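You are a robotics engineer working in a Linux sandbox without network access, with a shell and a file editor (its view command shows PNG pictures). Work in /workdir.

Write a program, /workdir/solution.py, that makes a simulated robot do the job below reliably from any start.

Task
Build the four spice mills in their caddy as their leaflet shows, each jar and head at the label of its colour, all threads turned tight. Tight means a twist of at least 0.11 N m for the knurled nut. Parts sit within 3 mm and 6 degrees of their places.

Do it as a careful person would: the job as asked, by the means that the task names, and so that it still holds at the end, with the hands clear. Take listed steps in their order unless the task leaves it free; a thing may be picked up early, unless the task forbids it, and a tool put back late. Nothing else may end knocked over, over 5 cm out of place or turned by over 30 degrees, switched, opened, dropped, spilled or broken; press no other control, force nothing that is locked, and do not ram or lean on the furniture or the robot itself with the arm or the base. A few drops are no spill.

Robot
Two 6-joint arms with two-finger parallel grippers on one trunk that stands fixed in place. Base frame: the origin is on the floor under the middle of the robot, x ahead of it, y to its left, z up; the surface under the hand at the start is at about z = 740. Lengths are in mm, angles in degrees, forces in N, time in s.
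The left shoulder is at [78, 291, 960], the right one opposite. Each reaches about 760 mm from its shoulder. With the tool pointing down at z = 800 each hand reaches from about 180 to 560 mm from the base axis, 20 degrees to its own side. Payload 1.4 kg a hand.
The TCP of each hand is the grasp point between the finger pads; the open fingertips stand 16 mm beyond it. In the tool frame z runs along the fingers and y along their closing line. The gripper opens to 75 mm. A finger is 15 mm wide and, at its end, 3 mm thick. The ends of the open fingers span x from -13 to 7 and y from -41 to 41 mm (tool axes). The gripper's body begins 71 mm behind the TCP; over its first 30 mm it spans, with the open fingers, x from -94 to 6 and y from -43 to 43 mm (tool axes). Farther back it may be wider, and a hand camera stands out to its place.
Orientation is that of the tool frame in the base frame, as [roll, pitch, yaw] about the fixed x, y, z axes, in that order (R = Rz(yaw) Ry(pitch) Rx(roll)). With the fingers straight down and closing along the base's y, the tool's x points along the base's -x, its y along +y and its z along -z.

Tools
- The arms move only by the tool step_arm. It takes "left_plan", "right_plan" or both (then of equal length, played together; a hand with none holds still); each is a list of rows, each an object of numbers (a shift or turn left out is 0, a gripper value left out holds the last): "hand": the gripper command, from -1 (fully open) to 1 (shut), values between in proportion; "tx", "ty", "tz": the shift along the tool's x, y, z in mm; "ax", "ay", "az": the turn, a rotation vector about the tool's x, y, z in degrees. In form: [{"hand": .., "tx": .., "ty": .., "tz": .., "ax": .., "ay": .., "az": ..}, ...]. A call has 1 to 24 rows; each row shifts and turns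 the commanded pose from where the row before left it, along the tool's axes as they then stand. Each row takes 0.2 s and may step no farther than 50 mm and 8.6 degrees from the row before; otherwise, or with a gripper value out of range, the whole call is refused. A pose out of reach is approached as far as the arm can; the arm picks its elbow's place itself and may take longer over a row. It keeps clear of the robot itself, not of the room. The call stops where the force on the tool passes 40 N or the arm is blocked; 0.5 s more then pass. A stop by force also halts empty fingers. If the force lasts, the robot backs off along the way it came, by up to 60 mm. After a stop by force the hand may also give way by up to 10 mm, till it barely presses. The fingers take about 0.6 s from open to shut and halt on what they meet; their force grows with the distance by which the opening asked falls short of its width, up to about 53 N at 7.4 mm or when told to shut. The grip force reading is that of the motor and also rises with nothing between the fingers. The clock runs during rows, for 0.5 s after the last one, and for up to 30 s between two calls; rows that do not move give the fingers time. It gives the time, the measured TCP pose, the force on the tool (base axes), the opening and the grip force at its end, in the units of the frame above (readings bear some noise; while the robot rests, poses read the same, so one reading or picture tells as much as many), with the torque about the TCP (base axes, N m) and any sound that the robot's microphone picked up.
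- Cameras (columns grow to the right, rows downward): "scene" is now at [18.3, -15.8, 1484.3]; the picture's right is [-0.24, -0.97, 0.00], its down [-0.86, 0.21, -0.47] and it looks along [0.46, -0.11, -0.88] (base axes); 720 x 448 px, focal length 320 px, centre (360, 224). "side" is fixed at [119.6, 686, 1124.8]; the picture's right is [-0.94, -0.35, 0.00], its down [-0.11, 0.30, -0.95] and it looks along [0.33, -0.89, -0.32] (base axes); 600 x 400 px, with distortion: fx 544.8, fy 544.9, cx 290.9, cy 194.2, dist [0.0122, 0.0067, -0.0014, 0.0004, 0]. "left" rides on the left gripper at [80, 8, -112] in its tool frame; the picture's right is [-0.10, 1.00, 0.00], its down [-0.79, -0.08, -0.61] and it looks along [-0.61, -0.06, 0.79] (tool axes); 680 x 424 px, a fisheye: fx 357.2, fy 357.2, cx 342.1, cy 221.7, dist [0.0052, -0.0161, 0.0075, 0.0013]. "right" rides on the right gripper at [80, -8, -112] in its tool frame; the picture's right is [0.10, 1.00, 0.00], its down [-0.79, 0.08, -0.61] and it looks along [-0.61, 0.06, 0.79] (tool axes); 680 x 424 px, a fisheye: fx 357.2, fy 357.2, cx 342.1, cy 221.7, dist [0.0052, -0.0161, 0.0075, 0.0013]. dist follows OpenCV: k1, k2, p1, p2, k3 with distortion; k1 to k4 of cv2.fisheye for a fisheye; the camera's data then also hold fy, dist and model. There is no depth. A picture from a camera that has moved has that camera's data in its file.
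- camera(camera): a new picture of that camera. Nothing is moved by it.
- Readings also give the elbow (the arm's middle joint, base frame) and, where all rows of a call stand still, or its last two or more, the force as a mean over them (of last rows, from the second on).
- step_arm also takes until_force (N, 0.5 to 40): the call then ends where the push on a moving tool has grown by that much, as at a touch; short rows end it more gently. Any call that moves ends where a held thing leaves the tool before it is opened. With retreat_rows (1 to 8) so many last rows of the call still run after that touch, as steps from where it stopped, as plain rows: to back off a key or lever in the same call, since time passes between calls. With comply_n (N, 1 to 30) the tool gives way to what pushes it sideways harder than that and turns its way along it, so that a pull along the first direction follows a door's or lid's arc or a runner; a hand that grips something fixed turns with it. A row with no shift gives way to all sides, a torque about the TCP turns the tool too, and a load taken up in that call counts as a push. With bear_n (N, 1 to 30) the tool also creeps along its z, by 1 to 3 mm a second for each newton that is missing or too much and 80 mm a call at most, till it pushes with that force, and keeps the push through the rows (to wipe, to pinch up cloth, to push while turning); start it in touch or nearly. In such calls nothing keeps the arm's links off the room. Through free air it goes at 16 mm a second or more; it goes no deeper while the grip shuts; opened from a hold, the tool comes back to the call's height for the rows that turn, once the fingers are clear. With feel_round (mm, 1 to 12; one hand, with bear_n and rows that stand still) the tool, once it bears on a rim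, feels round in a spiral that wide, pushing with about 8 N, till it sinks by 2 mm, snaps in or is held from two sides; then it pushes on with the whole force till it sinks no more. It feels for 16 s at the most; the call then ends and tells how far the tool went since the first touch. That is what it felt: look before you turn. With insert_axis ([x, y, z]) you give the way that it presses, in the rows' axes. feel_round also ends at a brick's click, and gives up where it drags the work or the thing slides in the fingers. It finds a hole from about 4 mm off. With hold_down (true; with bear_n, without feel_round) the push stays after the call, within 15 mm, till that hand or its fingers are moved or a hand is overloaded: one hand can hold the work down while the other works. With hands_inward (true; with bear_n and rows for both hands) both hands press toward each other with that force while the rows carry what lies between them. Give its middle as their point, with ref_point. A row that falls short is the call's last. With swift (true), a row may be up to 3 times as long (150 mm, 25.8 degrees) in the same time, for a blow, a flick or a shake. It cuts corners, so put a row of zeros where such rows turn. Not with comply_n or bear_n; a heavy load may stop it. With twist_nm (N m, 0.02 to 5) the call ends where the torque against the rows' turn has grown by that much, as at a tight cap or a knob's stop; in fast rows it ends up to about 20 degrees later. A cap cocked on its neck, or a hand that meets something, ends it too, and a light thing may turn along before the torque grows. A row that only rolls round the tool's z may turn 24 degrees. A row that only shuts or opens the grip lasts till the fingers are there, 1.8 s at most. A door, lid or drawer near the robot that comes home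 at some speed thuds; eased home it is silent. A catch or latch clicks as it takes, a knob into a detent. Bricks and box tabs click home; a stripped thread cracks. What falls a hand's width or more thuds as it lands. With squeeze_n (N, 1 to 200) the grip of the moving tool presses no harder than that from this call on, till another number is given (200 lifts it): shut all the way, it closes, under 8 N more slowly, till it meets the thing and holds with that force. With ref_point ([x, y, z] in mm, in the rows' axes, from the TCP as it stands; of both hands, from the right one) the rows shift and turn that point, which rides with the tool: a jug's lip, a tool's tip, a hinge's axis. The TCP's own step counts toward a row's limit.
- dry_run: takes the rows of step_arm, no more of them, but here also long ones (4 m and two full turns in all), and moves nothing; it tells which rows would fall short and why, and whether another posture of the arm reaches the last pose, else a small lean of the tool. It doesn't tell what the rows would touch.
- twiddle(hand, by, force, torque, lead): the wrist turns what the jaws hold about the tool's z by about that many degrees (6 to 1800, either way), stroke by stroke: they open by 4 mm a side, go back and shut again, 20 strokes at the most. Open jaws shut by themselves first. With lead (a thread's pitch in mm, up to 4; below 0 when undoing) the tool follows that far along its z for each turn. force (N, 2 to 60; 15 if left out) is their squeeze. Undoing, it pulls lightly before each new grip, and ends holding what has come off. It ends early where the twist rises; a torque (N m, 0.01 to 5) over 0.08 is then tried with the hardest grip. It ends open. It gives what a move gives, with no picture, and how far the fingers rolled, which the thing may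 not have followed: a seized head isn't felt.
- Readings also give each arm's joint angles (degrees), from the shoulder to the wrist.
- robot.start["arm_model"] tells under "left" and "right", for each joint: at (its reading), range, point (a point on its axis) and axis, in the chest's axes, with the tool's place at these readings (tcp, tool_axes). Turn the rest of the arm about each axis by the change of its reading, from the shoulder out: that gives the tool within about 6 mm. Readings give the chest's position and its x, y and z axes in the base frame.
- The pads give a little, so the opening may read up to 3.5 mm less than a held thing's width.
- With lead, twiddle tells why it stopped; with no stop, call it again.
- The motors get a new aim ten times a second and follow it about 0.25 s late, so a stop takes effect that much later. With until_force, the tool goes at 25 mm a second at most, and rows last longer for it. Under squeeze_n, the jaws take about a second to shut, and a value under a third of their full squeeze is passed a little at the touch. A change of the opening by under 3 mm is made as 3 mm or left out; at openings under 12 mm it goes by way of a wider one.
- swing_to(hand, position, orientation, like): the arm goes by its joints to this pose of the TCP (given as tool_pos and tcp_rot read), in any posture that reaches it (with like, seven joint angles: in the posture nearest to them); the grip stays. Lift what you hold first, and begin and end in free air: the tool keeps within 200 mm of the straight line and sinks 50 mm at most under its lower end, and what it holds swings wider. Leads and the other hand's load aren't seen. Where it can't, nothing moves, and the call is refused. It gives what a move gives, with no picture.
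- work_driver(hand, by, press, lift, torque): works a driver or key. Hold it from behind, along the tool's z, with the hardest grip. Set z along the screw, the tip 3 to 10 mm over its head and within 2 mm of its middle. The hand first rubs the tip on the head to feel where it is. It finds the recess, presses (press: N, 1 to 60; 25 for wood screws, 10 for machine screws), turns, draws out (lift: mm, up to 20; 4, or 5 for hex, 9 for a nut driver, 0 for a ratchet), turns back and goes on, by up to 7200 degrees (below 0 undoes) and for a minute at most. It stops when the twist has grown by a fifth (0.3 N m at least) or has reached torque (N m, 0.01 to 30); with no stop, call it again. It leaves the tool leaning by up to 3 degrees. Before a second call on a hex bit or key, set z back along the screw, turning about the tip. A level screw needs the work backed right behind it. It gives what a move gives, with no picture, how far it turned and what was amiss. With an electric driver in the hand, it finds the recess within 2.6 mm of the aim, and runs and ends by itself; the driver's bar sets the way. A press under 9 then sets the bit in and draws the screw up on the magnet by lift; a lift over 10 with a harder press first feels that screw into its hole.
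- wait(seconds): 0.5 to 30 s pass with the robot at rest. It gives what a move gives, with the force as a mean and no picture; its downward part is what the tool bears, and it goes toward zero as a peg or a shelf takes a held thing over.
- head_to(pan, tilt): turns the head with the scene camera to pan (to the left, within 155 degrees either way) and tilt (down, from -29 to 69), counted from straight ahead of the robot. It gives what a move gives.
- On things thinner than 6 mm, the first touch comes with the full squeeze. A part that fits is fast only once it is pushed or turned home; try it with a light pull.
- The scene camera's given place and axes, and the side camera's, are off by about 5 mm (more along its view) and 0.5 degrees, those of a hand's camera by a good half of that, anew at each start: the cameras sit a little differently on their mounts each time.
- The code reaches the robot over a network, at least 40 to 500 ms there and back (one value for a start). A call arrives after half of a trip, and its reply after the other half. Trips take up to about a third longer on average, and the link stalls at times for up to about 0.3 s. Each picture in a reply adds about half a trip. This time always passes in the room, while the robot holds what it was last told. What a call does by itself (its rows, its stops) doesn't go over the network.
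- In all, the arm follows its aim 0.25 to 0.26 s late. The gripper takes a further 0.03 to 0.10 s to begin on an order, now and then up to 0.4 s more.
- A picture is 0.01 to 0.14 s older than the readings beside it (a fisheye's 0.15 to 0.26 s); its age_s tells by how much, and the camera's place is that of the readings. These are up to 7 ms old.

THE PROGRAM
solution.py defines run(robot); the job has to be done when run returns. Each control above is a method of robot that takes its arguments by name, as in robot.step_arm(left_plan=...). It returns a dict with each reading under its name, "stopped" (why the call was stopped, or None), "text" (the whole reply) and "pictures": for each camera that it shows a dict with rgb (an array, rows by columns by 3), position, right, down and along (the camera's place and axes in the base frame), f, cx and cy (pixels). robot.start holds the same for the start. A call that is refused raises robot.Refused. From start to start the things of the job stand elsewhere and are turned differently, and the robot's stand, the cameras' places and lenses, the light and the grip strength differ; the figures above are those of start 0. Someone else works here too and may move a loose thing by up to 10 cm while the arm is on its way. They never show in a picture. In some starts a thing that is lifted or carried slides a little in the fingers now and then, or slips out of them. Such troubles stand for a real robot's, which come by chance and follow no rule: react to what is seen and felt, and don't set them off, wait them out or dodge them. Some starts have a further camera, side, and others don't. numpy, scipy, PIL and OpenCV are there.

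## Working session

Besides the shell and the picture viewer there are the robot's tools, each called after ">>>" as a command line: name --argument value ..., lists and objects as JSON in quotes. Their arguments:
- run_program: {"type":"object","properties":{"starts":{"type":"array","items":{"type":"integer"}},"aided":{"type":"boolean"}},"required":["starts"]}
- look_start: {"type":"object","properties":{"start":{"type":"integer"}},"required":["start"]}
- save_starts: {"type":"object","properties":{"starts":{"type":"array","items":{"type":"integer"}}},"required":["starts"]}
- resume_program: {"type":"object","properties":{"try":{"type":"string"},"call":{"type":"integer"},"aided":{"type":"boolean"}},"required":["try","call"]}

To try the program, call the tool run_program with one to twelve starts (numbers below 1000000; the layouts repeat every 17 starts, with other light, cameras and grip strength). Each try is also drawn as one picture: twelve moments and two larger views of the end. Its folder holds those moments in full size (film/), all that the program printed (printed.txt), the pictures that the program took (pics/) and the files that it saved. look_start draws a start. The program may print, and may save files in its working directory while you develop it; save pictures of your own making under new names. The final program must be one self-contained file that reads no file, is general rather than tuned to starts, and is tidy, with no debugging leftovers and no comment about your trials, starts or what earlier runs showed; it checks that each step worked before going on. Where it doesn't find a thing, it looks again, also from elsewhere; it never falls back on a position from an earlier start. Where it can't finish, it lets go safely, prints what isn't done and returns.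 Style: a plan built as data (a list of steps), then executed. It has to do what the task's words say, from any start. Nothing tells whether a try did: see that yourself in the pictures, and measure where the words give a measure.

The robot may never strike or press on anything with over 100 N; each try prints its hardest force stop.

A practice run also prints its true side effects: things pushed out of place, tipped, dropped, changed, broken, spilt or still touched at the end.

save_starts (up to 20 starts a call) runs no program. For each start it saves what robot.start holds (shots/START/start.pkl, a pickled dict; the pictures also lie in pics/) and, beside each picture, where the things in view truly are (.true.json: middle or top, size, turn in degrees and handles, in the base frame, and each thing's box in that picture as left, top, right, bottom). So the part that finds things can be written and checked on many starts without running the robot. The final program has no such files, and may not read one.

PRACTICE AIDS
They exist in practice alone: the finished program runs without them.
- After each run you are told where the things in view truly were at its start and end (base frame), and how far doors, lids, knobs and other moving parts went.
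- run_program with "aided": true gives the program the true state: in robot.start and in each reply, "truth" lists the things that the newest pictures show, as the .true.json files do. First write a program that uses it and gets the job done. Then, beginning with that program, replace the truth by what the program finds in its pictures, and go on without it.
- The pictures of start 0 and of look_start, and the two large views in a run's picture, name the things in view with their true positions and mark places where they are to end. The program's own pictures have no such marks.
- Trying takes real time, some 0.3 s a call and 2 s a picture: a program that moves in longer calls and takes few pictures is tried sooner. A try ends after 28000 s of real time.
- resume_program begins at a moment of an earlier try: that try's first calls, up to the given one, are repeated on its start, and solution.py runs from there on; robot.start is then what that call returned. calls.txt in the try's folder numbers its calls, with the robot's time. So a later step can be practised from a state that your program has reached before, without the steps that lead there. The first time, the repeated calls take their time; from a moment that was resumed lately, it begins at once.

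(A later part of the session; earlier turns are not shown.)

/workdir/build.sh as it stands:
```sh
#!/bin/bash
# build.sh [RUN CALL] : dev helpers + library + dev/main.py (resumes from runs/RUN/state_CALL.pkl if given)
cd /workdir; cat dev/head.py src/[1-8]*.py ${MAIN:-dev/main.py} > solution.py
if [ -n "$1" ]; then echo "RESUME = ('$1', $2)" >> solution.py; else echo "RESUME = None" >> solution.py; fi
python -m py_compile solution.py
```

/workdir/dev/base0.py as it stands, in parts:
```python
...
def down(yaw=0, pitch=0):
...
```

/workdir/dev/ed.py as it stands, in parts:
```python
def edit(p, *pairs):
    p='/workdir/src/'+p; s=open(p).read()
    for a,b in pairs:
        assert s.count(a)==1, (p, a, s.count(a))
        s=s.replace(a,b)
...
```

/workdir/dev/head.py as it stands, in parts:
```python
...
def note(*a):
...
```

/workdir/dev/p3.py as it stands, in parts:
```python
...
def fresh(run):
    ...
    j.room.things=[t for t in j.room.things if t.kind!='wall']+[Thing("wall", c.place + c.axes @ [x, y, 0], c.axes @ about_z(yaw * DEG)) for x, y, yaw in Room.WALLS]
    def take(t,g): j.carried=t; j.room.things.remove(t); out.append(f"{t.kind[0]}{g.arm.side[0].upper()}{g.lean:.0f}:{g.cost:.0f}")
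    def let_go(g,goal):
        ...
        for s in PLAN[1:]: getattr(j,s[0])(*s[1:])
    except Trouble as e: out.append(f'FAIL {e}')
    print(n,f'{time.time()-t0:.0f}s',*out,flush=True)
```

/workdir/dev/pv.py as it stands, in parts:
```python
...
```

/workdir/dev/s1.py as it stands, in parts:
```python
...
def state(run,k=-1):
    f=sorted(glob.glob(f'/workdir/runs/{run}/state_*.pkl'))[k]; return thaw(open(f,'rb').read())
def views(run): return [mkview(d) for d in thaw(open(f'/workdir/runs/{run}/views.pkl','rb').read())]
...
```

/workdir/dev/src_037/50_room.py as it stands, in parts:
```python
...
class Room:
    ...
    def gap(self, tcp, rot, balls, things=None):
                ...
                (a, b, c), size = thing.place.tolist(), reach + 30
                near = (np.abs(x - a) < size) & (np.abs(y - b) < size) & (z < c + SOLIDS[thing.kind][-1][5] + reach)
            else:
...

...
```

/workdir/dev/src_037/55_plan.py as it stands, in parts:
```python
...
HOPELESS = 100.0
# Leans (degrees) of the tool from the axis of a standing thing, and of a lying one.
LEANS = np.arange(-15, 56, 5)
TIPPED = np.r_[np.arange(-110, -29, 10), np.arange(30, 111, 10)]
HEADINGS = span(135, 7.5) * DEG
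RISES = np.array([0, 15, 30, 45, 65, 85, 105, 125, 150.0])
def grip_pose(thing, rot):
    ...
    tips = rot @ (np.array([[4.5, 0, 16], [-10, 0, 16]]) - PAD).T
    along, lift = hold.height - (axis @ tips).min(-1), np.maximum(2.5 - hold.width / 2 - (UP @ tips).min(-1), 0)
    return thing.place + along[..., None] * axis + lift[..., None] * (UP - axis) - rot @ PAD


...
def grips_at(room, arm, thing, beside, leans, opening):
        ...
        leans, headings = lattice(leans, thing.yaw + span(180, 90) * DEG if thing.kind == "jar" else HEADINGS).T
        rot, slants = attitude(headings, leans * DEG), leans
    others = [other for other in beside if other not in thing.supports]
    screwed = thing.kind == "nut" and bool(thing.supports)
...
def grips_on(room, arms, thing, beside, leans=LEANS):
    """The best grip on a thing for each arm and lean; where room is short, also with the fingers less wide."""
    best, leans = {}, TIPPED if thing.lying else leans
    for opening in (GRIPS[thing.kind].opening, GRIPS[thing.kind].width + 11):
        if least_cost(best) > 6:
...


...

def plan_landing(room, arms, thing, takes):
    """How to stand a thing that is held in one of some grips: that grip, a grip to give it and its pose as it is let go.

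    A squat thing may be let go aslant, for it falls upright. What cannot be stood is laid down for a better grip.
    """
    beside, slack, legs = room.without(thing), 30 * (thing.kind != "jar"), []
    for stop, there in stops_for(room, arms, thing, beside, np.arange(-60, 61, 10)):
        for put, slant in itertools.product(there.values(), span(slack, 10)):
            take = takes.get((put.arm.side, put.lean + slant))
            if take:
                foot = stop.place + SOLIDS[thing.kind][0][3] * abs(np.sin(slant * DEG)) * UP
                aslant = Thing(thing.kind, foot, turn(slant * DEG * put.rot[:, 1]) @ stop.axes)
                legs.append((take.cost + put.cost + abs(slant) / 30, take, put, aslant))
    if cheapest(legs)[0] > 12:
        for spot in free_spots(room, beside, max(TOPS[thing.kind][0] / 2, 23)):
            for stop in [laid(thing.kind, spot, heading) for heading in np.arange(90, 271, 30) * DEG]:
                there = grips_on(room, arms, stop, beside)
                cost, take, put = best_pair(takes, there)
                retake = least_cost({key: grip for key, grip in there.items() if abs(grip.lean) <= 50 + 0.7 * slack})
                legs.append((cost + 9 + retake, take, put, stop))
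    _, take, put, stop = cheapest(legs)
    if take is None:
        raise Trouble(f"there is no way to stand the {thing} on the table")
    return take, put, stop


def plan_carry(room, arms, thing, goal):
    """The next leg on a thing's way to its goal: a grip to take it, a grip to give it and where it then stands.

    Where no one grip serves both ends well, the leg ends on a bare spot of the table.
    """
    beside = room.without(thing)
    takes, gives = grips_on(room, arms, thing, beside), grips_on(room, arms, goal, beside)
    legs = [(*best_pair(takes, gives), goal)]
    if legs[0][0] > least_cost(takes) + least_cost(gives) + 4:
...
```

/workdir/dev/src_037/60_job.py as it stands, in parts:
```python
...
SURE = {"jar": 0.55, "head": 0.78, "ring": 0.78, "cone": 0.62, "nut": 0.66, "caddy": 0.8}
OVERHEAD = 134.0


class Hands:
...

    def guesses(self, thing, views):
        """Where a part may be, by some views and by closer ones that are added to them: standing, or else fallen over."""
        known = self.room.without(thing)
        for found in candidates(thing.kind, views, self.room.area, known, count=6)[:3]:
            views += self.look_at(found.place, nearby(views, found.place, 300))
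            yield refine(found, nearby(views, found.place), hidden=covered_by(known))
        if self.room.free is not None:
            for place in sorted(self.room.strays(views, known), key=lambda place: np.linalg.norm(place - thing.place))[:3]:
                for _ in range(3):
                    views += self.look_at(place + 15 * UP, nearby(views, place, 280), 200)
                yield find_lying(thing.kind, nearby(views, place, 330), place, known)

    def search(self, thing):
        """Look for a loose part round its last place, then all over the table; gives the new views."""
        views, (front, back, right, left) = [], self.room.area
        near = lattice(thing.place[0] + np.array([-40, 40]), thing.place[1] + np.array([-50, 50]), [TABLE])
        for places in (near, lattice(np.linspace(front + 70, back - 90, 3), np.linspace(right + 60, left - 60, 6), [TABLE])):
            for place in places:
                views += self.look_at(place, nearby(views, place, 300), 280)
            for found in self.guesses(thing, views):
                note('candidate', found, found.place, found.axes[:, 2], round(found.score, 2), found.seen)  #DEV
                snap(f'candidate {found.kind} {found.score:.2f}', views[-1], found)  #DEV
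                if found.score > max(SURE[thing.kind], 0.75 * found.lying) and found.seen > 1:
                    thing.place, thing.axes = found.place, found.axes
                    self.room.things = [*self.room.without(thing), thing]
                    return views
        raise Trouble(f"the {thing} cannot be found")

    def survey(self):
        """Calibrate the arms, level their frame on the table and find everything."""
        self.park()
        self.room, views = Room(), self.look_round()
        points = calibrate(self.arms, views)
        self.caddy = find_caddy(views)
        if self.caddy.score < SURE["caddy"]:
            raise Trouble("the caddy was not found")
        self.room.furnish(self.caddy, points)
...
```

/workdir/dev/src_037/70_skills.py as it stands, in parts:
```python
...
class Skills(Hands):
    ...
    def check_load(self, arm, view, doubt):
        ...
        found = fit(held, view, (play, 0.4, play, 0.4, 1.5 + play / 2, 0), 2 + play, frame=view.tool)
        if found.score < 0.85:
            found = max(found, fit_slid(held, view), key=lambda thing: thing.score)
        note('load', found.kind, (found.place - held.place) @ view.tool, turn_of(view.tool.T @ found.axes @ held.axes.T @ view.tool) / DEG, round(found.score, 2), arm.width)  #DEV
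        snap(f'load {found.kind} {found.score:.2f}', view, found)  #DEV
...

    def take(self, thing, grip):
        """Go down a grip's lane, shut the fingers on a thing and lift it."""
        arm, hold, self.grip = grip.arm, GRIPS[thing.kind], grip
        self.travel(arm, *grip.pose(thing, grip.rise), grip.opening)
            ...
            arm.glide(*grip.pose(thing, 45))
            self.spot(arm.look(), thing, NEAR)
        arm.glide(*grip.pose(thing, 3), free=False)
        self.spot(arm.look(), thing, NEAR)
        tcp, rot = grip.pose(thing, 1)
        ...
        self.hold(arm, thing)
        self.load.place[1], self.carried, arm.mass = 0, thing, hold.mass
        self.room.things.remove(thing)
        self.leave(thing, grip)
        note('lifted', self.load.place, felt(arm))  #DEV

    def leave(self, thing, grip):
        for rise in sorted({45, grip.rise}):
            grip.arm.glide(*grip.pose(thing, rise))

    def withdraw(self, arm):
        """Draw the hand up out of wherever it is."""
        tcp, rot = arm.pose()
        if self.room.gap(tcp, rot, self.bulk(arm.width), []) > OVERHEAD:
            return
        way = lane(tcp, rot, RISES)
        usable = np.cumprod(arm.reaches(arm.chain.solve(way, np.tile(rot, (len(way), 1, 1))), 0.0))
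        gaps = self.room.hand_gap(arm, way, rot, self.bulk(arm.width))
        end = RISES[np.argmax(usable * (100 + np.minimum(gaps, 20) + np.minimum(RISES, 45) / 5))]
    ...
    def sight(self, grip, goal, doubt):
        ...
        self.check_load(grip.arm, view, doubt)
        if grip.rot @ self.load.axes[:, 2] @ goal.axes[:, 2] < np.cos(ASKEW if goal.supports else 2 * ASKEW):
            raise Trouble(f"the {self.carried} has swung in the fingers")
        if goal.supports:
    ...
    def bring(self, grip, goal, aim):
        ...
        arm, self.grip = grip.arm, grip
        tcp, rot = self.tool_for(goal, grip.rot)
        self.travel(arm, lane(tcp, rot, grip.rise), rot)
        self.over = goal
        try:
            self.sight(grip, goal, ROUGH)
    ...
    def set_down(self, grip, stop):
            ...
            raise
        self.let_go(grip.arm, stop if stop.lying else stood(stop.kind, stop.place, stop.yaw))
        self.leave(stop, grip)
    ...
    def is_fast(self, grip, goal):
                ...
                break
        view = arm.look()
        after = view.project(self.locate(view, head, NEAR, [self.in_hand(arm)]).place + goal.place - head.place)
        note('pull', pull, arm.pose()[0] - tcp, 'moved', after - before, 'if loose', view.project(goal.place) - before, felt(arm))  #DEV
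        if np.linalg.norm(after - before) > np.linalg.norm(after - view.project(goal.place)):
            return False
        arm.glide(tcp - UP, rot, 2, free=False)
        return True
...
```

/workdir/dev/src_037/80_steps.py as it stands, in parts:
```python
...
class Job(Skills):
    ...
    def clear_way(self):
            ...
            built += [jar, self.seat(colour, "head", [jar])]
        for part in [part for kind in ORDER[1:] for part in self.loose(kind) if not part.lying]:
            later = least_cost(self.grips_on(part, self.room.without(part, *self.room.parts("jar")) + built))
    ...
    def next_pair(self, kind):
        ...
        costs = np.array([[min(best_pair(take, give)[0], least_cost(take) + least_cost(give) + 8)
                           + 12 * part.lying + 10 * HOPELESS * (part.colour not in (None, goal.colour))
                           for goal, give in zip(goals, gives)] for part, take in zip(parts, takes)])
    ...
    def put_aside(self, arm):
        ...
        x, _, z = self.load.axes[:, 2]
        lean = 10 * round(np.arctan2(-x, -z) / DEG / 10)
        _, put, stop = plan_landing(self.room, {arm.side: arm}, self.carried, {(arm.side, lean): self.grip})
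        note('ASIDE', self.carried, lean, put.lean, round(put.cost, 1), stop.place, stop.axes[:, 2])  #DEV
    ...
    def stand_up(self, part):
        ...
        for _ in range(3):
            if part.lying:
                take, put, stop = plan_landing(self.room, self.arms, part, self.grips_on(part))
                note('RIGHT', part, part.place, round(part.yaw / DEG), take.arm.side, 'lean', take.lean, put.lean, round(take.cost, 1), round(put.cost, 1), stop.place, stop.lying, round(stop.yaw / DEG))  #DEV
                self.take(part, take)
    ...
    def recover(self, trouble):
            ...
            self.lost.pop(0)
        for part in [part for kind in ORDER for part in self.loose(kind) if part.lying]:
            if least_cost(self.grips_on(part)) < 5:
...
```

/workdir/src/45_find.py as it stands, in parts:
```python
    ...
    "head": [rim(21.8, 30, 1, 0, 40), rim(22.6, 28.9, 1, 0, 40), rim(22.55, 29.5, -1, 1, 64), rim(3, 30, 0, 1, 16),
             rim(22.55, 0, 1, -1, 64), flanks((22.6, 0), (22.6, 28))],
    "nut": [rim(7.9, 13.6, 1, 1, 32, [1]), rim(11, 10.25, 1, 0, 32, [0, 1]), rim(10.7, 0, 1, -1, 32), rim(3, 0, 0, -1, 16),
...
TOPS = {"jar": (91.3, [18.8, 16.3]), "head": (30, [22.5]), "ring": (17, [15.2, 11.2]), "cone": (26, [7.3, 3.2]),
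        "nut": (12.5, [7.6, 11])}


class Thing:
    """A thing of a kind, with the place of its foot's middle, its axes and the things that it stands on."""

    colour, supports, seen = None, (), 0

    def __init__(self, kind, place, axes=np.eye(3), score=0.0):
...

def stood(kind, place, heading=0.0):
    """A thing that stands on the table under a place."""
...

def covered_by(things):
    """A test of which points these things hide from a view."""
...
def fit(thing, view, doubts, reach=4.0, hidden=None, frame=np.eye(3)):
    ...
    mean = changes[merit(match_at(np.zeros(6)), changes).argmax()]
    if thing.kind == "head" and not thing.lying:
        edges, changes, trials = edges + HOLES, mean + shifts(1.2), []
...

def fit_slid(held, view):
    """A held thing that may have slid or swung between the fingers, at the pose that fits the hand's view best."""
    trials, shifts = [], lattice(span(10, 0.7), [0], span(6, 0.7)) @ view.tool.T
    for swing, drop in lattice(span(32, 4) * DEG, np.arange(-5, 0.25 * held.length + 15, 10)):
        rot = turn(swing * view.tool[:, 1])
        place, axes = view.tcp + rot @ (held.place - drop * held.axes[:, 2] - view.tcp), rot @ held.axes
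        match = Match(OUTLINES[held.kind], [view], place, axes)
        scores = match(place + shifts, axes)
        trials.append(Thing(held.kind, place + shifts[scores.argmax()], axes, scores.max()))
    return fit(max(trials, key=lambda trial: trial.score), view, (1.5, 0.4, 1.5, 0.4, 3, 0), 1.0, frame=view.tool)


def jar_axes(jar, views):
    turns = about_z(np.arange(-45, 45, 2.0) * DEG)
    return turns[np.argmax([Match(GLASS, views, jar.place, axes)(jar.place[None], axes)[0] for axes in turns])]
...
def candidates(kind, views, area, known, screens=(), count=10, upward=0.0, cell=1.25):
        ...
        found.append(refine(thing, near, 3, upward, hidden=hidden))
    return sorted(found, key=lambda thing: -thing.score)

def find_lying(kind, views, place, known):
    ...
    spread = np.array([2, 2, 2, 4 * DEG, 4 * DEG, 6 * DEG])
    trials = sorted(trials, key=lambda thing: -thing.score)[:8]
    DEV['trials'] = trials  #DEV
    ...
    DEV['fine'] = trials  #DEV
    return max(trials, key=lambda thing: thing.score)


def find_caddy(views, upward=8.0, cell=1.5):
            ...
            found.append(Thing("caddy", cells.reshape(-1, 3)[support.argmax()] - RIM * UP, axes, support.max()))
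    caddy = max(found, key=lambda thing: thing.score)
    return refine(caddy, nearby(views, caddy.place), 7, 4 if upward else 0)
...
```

```bash
cd /workdir/dev; cat > e_.py <<'E'
from ed import *
edit('45_find.py',
('''             rim(22.55, 0, 1, -1, 64), flanks((22.6, 0), (22.6, 28))],''','''             rim(22.55, 0, 1, -1, 64), rim(19.4, 0, 0, -1, 48), flanks((22.6, 0), (22.6, 28))],'''),
('''    if thing.kind == "head" and not thing.lying:''','''    if thing.kind == "head" and not thing.fallen:'''),
('''    colour, supports, seen = None, (), 0
''','''    colour, supports, seen, rest = None, (), 0, None
'''),
('''        "nut": (12.5, [7.6, 11])}
''','''        "nut": (12.5, [7.6, 11])}
# The parts that may come to rest upside down.
FLAT_TOPPED = ("head", "nut")
'''),
('''def covered_by(things):''','''def aslant(thing, rot):
    """A thing turned out of a pose at rest, into which it falls back when it is let go."""
    tipped = Thing(thing.kind, thing.place, rot @ thing.axes)
    tipped.place[2] += thing.balls()[:, 2].min() - tipped.balls()[:, 2].min()
    tipped.rest = thing
    return tipped


def covered_by(things):'''))
between('45_find.py','def fit_slid','def jar_axes','''def fit_slid(held, view):
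    """A held thing that may have slid or swung between the fingers, at the pose that fits the hand's view best."""
    trials, shifts = [], lattice(span(5, 0.7), [0], span(5, 0.7)) @ view.tool.T
    slides = span(np.clip(0.7 * held.length, 10, 30), 10)
    for swing, x, z in lattice(span(32, 4) * DEG, slides, slides[slides > -15]):
        rot = turn(swing * view.tool[:, 1])
        place, axes = view.tcp + view.tool @ [x, 0, z] + rot @ (held.place - view.tcp), rot @ held.axes
        scores = Match(OUTLINES[held.kind], [view], place, axes)(place + shifts, axes)
        trials.append(Thing(held.kind, place + shifts[scores.argmax()], axes, scores.max()))
    trials = sorted(trials, key=score_of)[-4:]
    return max((fit(trial, view, (1.5, 0.4, 1.5, 0.4, 3, 0), 1.0, frame=view.tool) for trial in trials), key=score_of)


''')
edit('45_find.py',
('''def stood(kind, place, heading=0.0):''','''def score_of(thing):
    return thing.score


def stood(kind, place, heading=0.0):'''),
('''    return sorted(found, key=lambda thing: -thing.score)''','''    return sorted(found, key=score_of, reverse=True)'''),
('''    trials = sorted(trials, key=lambda thing: -thing.score)[:8]''','''    trials = sorted(trials, key=score_of)[-8:]'''),
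('''    return max(trials, key=lambda thing: thing.score)
''','''    return max(trials, key=score_of)
'''),
('''    caddy = max(found, key=lambda thing: thing.score)''','''    caddy = max(found, key=score_of)'''))
edit('50_room.py',('not thing.lying','not thing.fallen'),('c + SOLIDS[thing.kind][-1][5] + reach','c + thing.length + reach'))
edit('55_plan.py',
('''# Leans (degrees) of the tool from the axis of a standing thing, and of a lying one.
LEANS = np.arange(-15, 56, 5)
TIPPED = np.r_[np.arange(-110, -29, 10), np.arange(30, 111, 10)]
''','''# Leans (degrees) of the tool from the axis of a standing thing, of a lying one and of one that is upside down.
LEANS = np.arange(-15, 56, 5)
TIPPED = np.r_[np.arange(-130, -29, 10), np.arange(30, 141, 10)]
UPTURNED = np.r_[np.arange(-180, -129, 10), np.arange(140, 171, 10)]
'''),
('''    along, lift = hold.height - (axis @ tips).min(-1), np.maximum(2.5 - hold.width / 2 - (UP @ tips).min(-1), 0)
    return thing.place + along[..., None] * axis + lift[..., None] * (UP - axis) - rot @ PAD
''','''    from_foot = (rot[..., 2] @ axis > 0.25) & (thing.kind in FLAT_TOPPED)
    along = np.where(from_foot, thing.length - hold.height - (axis @ tips).max(-1), hold.height - (axis @ tips).min(-1))
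    lift = np.maximum(2.5 - hold.width / 2 - (UP @ tips).min(-1), 0)
    return thing.place + along[..., None] * axis + lift[..., None] * (UP - axis[2] * axis) - rot @ PAD
'''),
('''        rot, slants = attitude(headings, leans * DEG), leans
''','''        slants = wrap(leans + 180 * thing.fallen, 360)
        rot = attitude(headings, slants * DEG)
'''),
('''    best, leans = {}, TIPPED if thing.lying else leans
''','''    best, leans = {}, TIPPED if thing.lying else UPTURNED if thing.fallen else leans
'''))
between('55_plan.py','def plan_landing','def plan_carry','''def plan_landing(room, arms, thing, takes):
    """How to stand a thing that is held in one of some grips: that grip, a grip to give it and its pose as it is let go.

    A squat thing may be let go aslant, for it falls back. What cannot be stood is put down for a better grip.
    """
    def land(stop, there, slack, later=0.0):
        for put, slant in itertools.product(there.values(), span(slack * squat, 10)):
            take = takes.get((put.arm.side, put.lean + slant))
            if take:
                pose = aslant(stop, turn(slant * DEG * put.rot[:, 1]))
                legs.append((take.cost + put.cost + abs(slant) / slack + later, take, put, pose))

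    def retake(there, most):
        return 9 + least_cost({key: grip for key, grip in there.items() if abs(grip.lean) <= most})

    beside, squat, legs = room.without(thing), thing.kind != "jar", []
    for stop, there in stops_for(room, arms, thing, beside, np.arange(-60, 61, 10)):
        land(stop, there, 30)
    spots = free_spots(room, beside, max(TOPS[thing.kind][0] / 2, 23))
    if cheapest(legs)[0] > 12:
        for stop in [laid(thing.kind, spot, heading) for spot in spots for heading in np.arange(0, 360, 30) * DEG]:
            there = grips_on(room, arms, stop, beside)
            land(stop, there, 10, retake(there, 70 if squat else 50))
    if cheapest(legs)[0] > 30 and thing.kind in FLAT_TOPPED:
        for stop in [upturned(stood(thing.kind, spot)) for spot in spots]:
            there = grips_on(room, arms, stop, beside)
            land(stop, there, 10, 15 + retake(there, 140))
    _, take, put, stop = cheapest(legs)
    if take is None:
        raise Trouble(f"there is no way to stand the {thing} on the table")
    return take, put, stop


''')
between('60_job.py','    def guesses','    def survey','''    def guesses(self, thing, views):
        """Where a part may be, by some views and by closer ones that are added to them: on either end, or on its side."""
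        known = self.room.without(thing)
        for found in candidates(thing.kind, views, self.room.area, known, count=6)[:3]:
            views += self.look_at(found.place, nearby(views, found.place, 300))
            poses = [found, upturned(found)] if thing.kind in FLAT_TOPPED else [found]
            yield max((refine(pose, nearby(views, pose.place), hidden=covered_by(known)) for pose in poses), key=score_of)
        if self.room.free is not None:
            for place in sorted(self.room.strays(views, known), key=lambda place: np.linalg.norm(place - thing.place))[:3]:
                for _ in range(3):
                    views += self.look_at(place + 15 * UP, nearby(views, place, 280), 200)
                yield find_lying(thing.kind, nearby(views, place, 330), place, known)

    def search(self, thing):
        """Look for a loose part round its last place, then all over the table; gives the new views."""
        views, (front, back, right, left) = [], self.room.area
        near = lattice(thing.place[0] + np.array([-40, 40]), thing.place[1] + np.array([-50, 50]), [TABLE])
        for places in (near, lattice(np.linspace(front + 70, back - 90, 3), np.linspace(right + 60, left - 60, 6), [TABLE])):
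            for place in places:
                views += self.look_at(place, nearby(views, place, 300), 280)
            likely = []
            for found in self.guesses(thing, views):
                note('candidate', found, found.place, found.axes[:, 2], round(found.score, 2), found.seen)  #DEV
                snap(f'candidate {found.kind} {found.score:.2f}', views[-1], found)  #DEV
                if found.score > max(SURE[thing.kind], 0.75 * found.fallen) and found.seen > 1:
                    likely.append(found)
                    if found.score > PLAIN:
                        break
            if likely:
                found = max(likely, key=score_of)
                thing.place, thing.axes = found.place, found.axes
                self.room.things = [*self.room.without(thing), thing]
                return views
        raise Trouble(f"the {thing} cannot be found")

''')
edit('60_job.py',('''OVERHEAD = 134.0
''','''PLAIN = 0.93
OVERHEAD = 134.0
'''))
edit('70_skills.py',
('''        if found.score < 0.85:
            found = max(found, fit_slid(held, view), key=lambda thing: thing.score)
''','''        if found.score < PLAIN:
            slid = fit_slid(held, view)
            found = slid if slid.score > found.score + 0.1 else found
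'''),
('''    def take(self, thing, grip):
        """Go down a grip's lane, shut the fingers on a thing and lift it."""
''','''    def check_way_up(self, view, part):
        """Make sure that a part stands on the end that it is thought to."""
        hidden = covered_by(self.room.without(part))
        same, other = (fit(pose, view, (1, 1, 1, 0, 0, 0), 3, hidden) for pose in (part, upturned(part)))
        note('way up', round(same.score, 2), round(other.score, 2))  #DEV
        if other.score > same.score + 0.15:
            part.place, part.axes = other.place, other.axes
            raise Trouble(f"the {part} is the other way up")

    def take(self, thing, grip):
        """Go down a grip's lane, shut the fingers on a thing and lift it."""
'''),
('''        self.spot(arm.look(), thing, NEAR)
        tcp, rot = grip.pose(thing, 1)
''','''        view = arm.look()
        self.spot(view, thing, NEAR)
        if thing.kind in FLAT_TOPPED and not (thing.lying or thing.supports):
            self.check_way_up(view, thing)
        tcp, rot = grip.pose(thing, 1)
'''),
('''        note('lifted', self.load.place, felt(arm))  #DEV
''','''        note('lifted', self.load.place, felt(arm))  #DEV
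        self.check_hold(thing, grip)

    def check_hold(self, thing, grip):
        """Look at a thing that was just lifted, and put it back if it has slid far in the fingers."""
        before = (PAD - self.load.place) @ self.load.axes
        self.check_load(grip.arm, grip.arm.look(), ROUGH)
        slide = np.linalg.norm((PAD - self.load.place) @ self.load.axes - before)
        note('slide', round(slide, 1))  #DEV
        if slide > max(GRIPS[thing.kind].width / 4, 6) and not (thing.fallen or thing.supports):
            self.over = stood(thing.kind, thing.place, thing.yaw)
            self.set_down(grip, self.over)
            raise Trouble(f"the {thing} slid in the fingers and was put back")
'''),
('''        if grip.rot @ self.load.axes[:, 2] @ goal.axes[:, 2] < np.cos(ASKEW if goal.supports else 2 * ASKEW):
''','''        askew = grip.rot @ self.load.axes[:, 2] @ goal.axes[:, 2] < np.cos(ASKEW if goal.supports else 2 * ASKEW)
        if askew and not self.threaded:
'''),
('''        tcp, rot = self.tool_for(goal, grip.rot)
        self.travel(arm, lane(tcp, rot, grip.rise), rot)
        self.over = goal
''','''        if self.over is not goal:
            tcp, rot = self.tool_for(goal, grip.rot)
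            self.travel(arm, lane(tcp, rot, grip.rise), rot)
            self.over = goal
'''),
('''stop if stop.lying else stood(stop.kind, stop.place, stop.yaw))''','''stop.rest or stop)'''))
edit('80_steps.py',
('if not part.lying]','if not part.fallen]'),('12 * part.lying','12 * part.fallen'),
('''        lean = 10 * round(np.arctan2(-x, -z) / DEG / 10)
''','''        lean = wrap(10 * round(np.arctan2(-x, -z) / DEG / 10), 360)
'''),
('''        for _ in range(3):
            if part.lying:''','''        for _ in range(4):
            if part.fallen:'''),
('''        if part.lying:
            raise''','''        if part.fallen:
            raise'''),
('if part.lying]','if part.fallen]'),
('stop.place, stop.lying, round','stop.place, stop.axes[:, 2], round'),
('max(trials, key=lambda trial: trial.score)','max(trials, key=score_of)'))
E
python e_.py; python u1.py head 2 &
cat > u6.py <<'E'
from pv import *
I=[]
for n in (196,199):
    v=picview('037_start65',n,45.); lean=23*DEG
    ax=v.tool@attitude(0,lean).T
    t=Thing('jar',np.zeros(3),ax); t.place=v.tcp-ax@grip_pose(Thing('jar',np.zeros(3)),attitude(0,lean))-.5*v.tool[:,1]
    t0=time.time(); f=fit_slid(t,v); print(n,round(f.score,2),(f.place-t.place)@t.axes,round(time.time()-t0,1)); I.append(draw(v,f,None))
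for run,key in (('035_start2','0250*load'),('034_start0','0248*load'),('032_start47','0555*load'),('034_start0','0177*load'),('034_start2','0270*load')):
    _,v,(t,)=snaps(run,key)[0]; t0=time.time(); f=fit_slid(t,v); print(run,key,round(t.score,2),round(f.score,2),(f.place-t.place)@v.tool,turn_of(v.tool.T@f.axes@t.axes.T@v.tool)/DEG,round(time.time()-t0,1)); I.append(draw(v,f,None))
mont(I,'/workdir/v/a.png',4)
E
python u6.py; wait
```

```text
196 1.24 [-17.72   0.17 -26.48] 2.2
199 1.37 [-17.72   0.09 -25.97] 2.1
035_start2 0250*load 0.71 0.81 [22.93 -0.05  7.99] [-0.1  15.75 -0.01] 2.1
034_start0 0248*load 1.35 1.3 [  6.8   -0.38 -22.04] [-0.12 12.81 -0.01] 2.1
032_start47 0555*load 1.38 1.4 [-0.    0.09  0.14] [0.03 0.3  0.  ] 1.0
034_start0 0177*load 1.27 1.07 [-0.26  0.11  1.43] [0.   5.24 0.  ] 0.2
034_start2 0270*load 1.82 1.63 [-11.49   0.07   4.95] [-0.01 13.33 -0.  ] 0.2
59
[[154.39   1.63   1.5   -0.13]
 [161.75   1.6    1.41  -0.19]
 [207.79   1.53   1.18  -0.35]
 [162.67   1.69   1.34  -0.35]
 [194.86   1.87   1.49  -0.38]
 [164.66   1.78   1.39  -0.39]
 [192.95   1.83   1.43  -0.41]
 [194.1    1.79   1.36  -0.43]
 [162.15   1.68   1.25  -0.43]
 [162.93   1.71   1.26  -0.45]
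 [164.07   1.8    1.34  -0.46]
 [186.78   1.85   1.36  -0.49]]
[[154.39   1.53   0.97  -0.77]
 [160.34   1.62   1.04  -0.71]
 [195.02   1.78   1.23  -0.57]
 [218.55   1.96   1.41  -0.35]
 [242.45   2.03   1.5   -0.13]]
```

View /workdir/v/a.png

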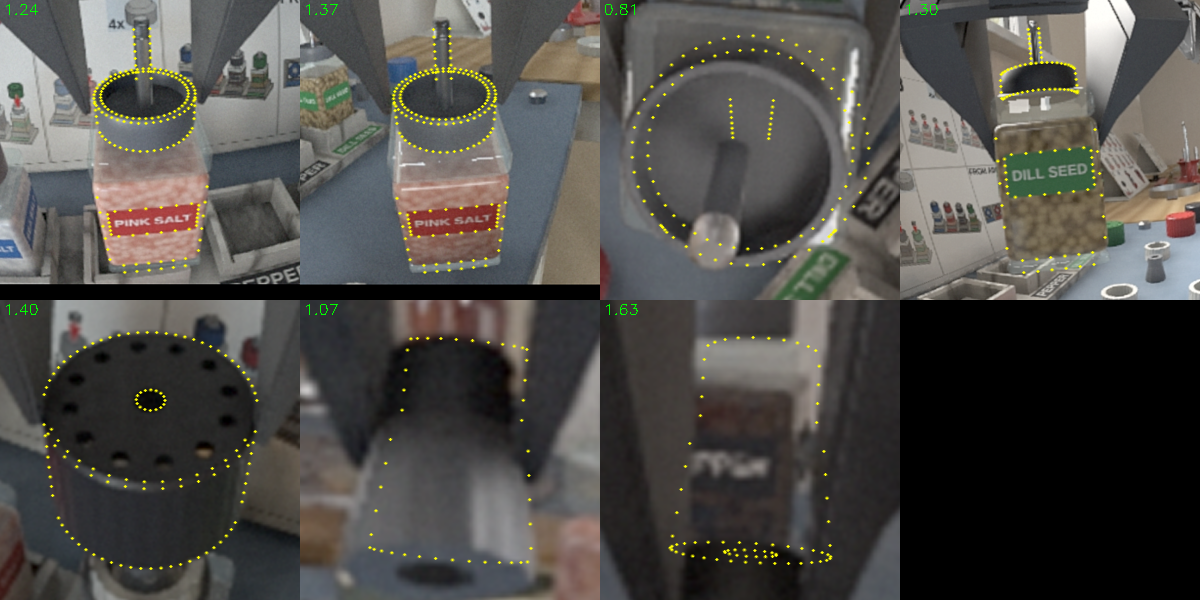

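```bash
cd /workdir/dev; cat > u7.py <<'E'
from s1 import *
kind=sys.argv[1]; R=[]
for run in sorted(glob.glob('/workdir/runs/032_start*'))[:8]:
  fs=sorted(glob.glob(f'{run}/snaps/*load_{kind}*.pkl'))
  for f in fs[::int(sys.argv[2])]:
    d,things=thaw(open(f,'rb').read()); v=mkview(d); t=things[0]
    a=fit(t,v,(1,1,1,3,2,3*(kind=='jar')),3,frame=v.tool)
    def sq(t):
        A=v.tool.T@t.axes; k=np.argmax(np.abs(A[1,:2]))
        return np.degrees(A[1,2]), np.degrees(A[1,1-k]*np.sign(A[1,k])*(1 if k else -1)), ((t.place+t.axes[:,2]*(GRIPS[kind].height+5)-v.tcp)@v.tool)[1]
    R.append((*sq(t),*sq(a),t.score,a.score))
R=np.array(R); np.set_printoptions(precision=2,suppress=True)
print(kind,len(R),'rms stored/free (tilt,yaw,y)',np.sqrt((R[:,:6]**2).mean(0)),'mean',R.mean(0),'corr',[round(np.corrcoef(R[:,k],R[:,k+3])[0,1],2) for k in range(3)],'diff',np.sqrt(((R[:,:3]-R[:,3:6])**2).mean(0)))
E
python u7.py jar 2 & python u7.py head 2; wait; python u7.py nut 3 & python u7.py cone 2; wait
```

```text
jar 72 rms stored/free (tilt,yaw,y) [0.33 0.81 0.39 0.35 0.67 0.43] mean [ 0.07 -0.05  0.36  0.02 -0.04  0.41  1.25  1.32] corr [0.95, 0.9, 0.89] diff [0.12 0.36 0.08]
head 56 rms stored/free (tilt,yaw,y) [ 0.35 26.03  0.41  0.43 25.11  0.45] mean [0.09 6.91 0.4  0.12 9.2  0.42 1.6  1.59] corr [0.88, 0.97, 0.93] diff [0.2  6.58 0.06]
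nut 49 rms stored/free (tilt,yaw,y) [ 0.34 21.52  0.29  0.63 21.54  0.35] mean [ 0.01  2.11  0.26 -0.04  2.14  0.32  1.49  1.51] corr [0.46, 1.0, 0.9] diff [0.56 0.17 0.09]
cone 54 rms stored/free (tilt,yaw,y) [ 0.36 25.77  0.38  0.9  25.77  0.42] mean [ 0.09  6.7   0.33 -0.21  6.76  0.37  1.46  1.49] corr [0.63, 1.0, 0.93] diff [0.77 0.21 0.08]
```

```bash
cd /workdir/dev; cat > e_.py <<'E'
from ed import *
edit('70_skills.py',
('''        self.load.place[1], self.carried, arm.mass = 0, thing, hold.mass
''','''        axis = self.load.axes[:, 2]
        self.load.axes = turn(axis[1] * np.cross([0, 1, 0], axis)) @ self.load.axes
        self.load.place[1], self.carried, arm.mass = 0, thing, hold.mass
'''))
E
python e_.py
cat > u8.py <<'E'
# offline: turn upside-down parts back
from s1 import *
import lib
lib.note=lambda *a:0
kind=sys.argv[1]
for run in sys.argv[2:]:
    fs=sorted(glob.glob(f'/workdir/runs/{run}/state_*.pkl'))
    for f in fs:
        j=thaw(open(f,'rb').read())
        if hasattr(j,'pockets') and len(j.mounted(ORDER[ORDER.index(kind)-1]))==4: break
    for a in j.arms.values(): o = 1 if a.side == 'left' else -1; a.mate = Thing('arm', (60, -300 * o, 860), about_z(-40 * DEG * o))
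    def take(t,g): j.carried=t; j.room.things.remove(t); out.append(f"{g.arm.side[0].upper()}{g.lean:.0f}:{g.cost:.0f}")
    def set_down(g,stop):
        t=j.carried; r=stop.rest or stop; t.place,t.axes=r.place,r.axes; j.room.things.append(t); out[-1]+=f">{g.lean:.0f}:{g.cost:.0f} {'LSU'[int(round(r.axes[2,2]))]}{r.place[:2].round().astype(int).tolist()}"
    j.take,j.set_down=take,set_down
    for p in j.loose(kind):
        out=[]; keep=p.place,p.axes; u=upturned(p); p.place,p.axes=u.place,u.axes; t0=time.time()
        try: j.stand_up(p)
        except Trouble as e: out.append(f'FAIL {e}')
        print(run,keep[0][:2].round(),f'{time.time()-t0:.0f}s',*out,flush=True); p.place,p.axes=keep
E
python u8.py nut 032_start34 032_start35 032_start37 032_start42 > /tmp/a.txt 2>&1 & python u8.py head 032_start47 032_start48 032_start53 > /tmp/b.txt 2>&1; wait; cat /tmp/a.txt /tmp/b.txt
```

```text
032_start34 [ 255. -282.] 8s R150:6>140:4 L[360, 17] L80:2>50:4 S[413, 32]
032_start34 [ 492. -392.] 8s R-130:4>-120:4 L[306, -92] R-50:3>-20:3 S[293, -88]
032_start34 [ 380. -485.] 8s R-130:4>-120:4 L[306, -92] R-50:3>-20:3 S[293, -88]
032_start34 [ 586. -498.] 8s R-130:4>-120:4 L[306, -92] R-50:3>-20:3 S[293, -88]
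032_start35 [ 419. -491.] 8s R-130:4>-120:4 L[302, -150] R-50:3>-20:3 S[299, -96]
032_start35 [ 315. -237.] 8s L-130:4>-120:4 L[314, 111] R80:2>50:4 S[439, 84]
032_start35 [258.  24.] 8s R150:4>140:4 L[309, 108] L-60:3>-30:4 S[289, 94]
032_start35 [ 369. -186.] 9s L-130:4>-120:4 L[314, 111] R80:2>50:4 S[409, 34]
032_start37 [ 408. -124.] 6s L-130:5>-120:4 L[407, 135] R-60:2>-30:4 S[382, -168]
032_start37 [ 424. -189.] 6s L-130:4>-120:4 L[407, 135] R-60:2>-30:4 S[392, -188]
032_start37 [ 472. -265.] 6s R150:5>140:4 L[449, -24] L80:2>50:4 S[502, 32]
032_start37 [ 533. -492.] 6s R-130:4>-120:4 L[405, -264] L-50:3>-20:3 S[392, 132]
032_start42 [ 241. -232.] 9s R150:4>140:4 L[239, 59] R80:1>50:4 S[329, 116]
032_start42 [ 447. -272.] 9s R-130:4>-120:4 L[355, -298] R-50:3>-20:3 S[259, -64]
032_start42 [ 312. -112.] 9s L-130:4>-120:4 L[249, 39] R80:1>50:4 S[329, 116]
032_start42 [ 235. -412.] 9s R150:5>140:4 L[239, 59] R80:1>50:4 S[329, 116]
032_start47 [ 300. -280.] 8s L-130:3>-120:3 L[353, 124] R-50:2>-20:1 S[300, -74]
032_start47 [ 304. -361.] 8s R150:3>140:3 L[343, 14] L70:3>40:1 S[370, 166]
032_start47 [ 395. -350.] 8s R150:3>140:3 L[343, 14] L70:3>40:1 S[370, 166]
032_start47 [ 544. -423.] 8s R-130:3>-120:3 L[300, -58] R-50:2>-20:1 S[300, -74]
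032_start48 [ 358. -229.] 7s L-130:3>-120:3 L[370, 172] R-50:2>-20:1 S[328, -285]
032_start48 [ 371. -401.] 7s R150:3>140:3 L[328, 100] L-50:3>-20:1 S[358, 165]
032_start48 [ 524. -415.] 7s R-140:3>-130:5 L[378, -140] R70:3>40:1 S[398, 125]
032_start48 [ 445. -298.] 7s R-130:3>-120:3 L[328, -110] R-50:3>-20:1 S[328, -125]
032_start53 [ 334. -254.] 8s L-130:3>-120:3 L[360, 174] R-50:2>-20:1 S[378, -283]
032_start53 [ 321. -395.] 7s R150:3>140:3 L[308, 112] L-60:1>-30:3 S[308, 207]
032_start53 [ 459. -301.] 8s R-140:1>-130:5 L[348, -138] R70:3>40:1 S[308, 127]
032_start53 [ 438. -382.] 8s R150:3>140:3 L[308, 112] L-60:1>-30:3 S[308, 207]
```

```bash
cd /workdir/dev; cat > m_flip.py <<'E'


def reorient(job, part, stops, slack, need=None):
    beside = job.room.without(part); legs = []
    takes = grips_on(job.room, job.arms, part, beside, np.arange(-40, 51, 10))
    for stop in stops:
        there = grips_on(job.room, job.arms, stop, beside)
        later = least_cost({k: g for k, g in there.items() if need(g.lean)}) if need else 0
        for put, slant in itertools.product(there.values(), span(slack, 10)):
            take = takes.get((put.arm.side, put.lean + slant))
            if take: legs.append((take.cost + put.cost + later + abs(slant) / 30, take, put, aslant(stop, turn(slant * DEG * put.rot[:, 1]))))
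    cost, take, put, stop = cheapest(legs)
    if take is None: raise Trouble('no way to tip')
    note('TIP', part, part.place, round(cost, 1), stop.place, stop.axes[:, 2], take.arm.side, take.lean, put.lean)
    job.take(part, take); job.set_down(put, stop)


def upset(job, part, over):
    rng = np.random.default_rng(int(abs(part.place[0]) * 4))
    spots = lambda: free_spots(job.room, job.room.without(part), 40)
    headings = rng.uniform(0, 2 * np.pi, 9)
    reorient(job, part, [laid(part.kind, s, h) for s in spots() for h in headings], 10, (lambda l: abs(l) >= 110) if over else None)
    if over: reorient(job, part, [upturned(stood(part.kind, s)) for s in spots()], 20)


def run(robot):
    job = resume(robot, *RESUME) if RESUME else Job(Counted(robot))
    if not RESUME: job.step = 0; job.perform('survey')
    for job.step, (kind, k, over) in list(enumerate([('nut', 0, 1), ('head', 0, 1), ('nut', 1, 0), ('ring', 0, 0), ('head', 1, 0)]))[job.step:]:
        checkpoint(job)
        part = sorted(job.loose(kind), key=lambda t: np.hypot(t.place[0] - 350, t.place[1]))[k]
        try:
            upset(job, part, over)
        except Trouble as e:
            note('TIP FAILED', e); print('tip failed', kind, e); job.free_hand()
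        if part in job.room.things: part.place, part.axes = np.r_[part.place[:2], TABLE], np.eye(3)
        if part not in job.lost: job.lost.append(part)
        checkpoint(job)
        first = [Trouble('test')]
        def once(self):
            if first: raise first.pop()
            job.stand_up(part)
        Job.once = once
        try:
            job.perform('once'); note('STOOD', part, part.place, part.axes[:, 2]); print('stood', kind)
        except Trouble as e:
            print('FAILED', kind, e); note('FAILED', e); job.lost = []; job.give_up(); return
    part = job.loose('jar')[0]; grip = job.best_grip(part); keep = GRIPS['jar']
    check = Job.check_load
    def off(self, arm, view, doubt):
        Job.check_load = check; check(self, arm, view, doubt); self.load.place += 13 * self.load.axes[:, 2]
    Job.check_load = off
    try: job.take(part, grip)
    except Trouble as e: print(e)
    job.free_hand(); job.park()
E
cd ..; MAIN=dev/m_flip.py ./build.sh
```

```text
(no output)
```

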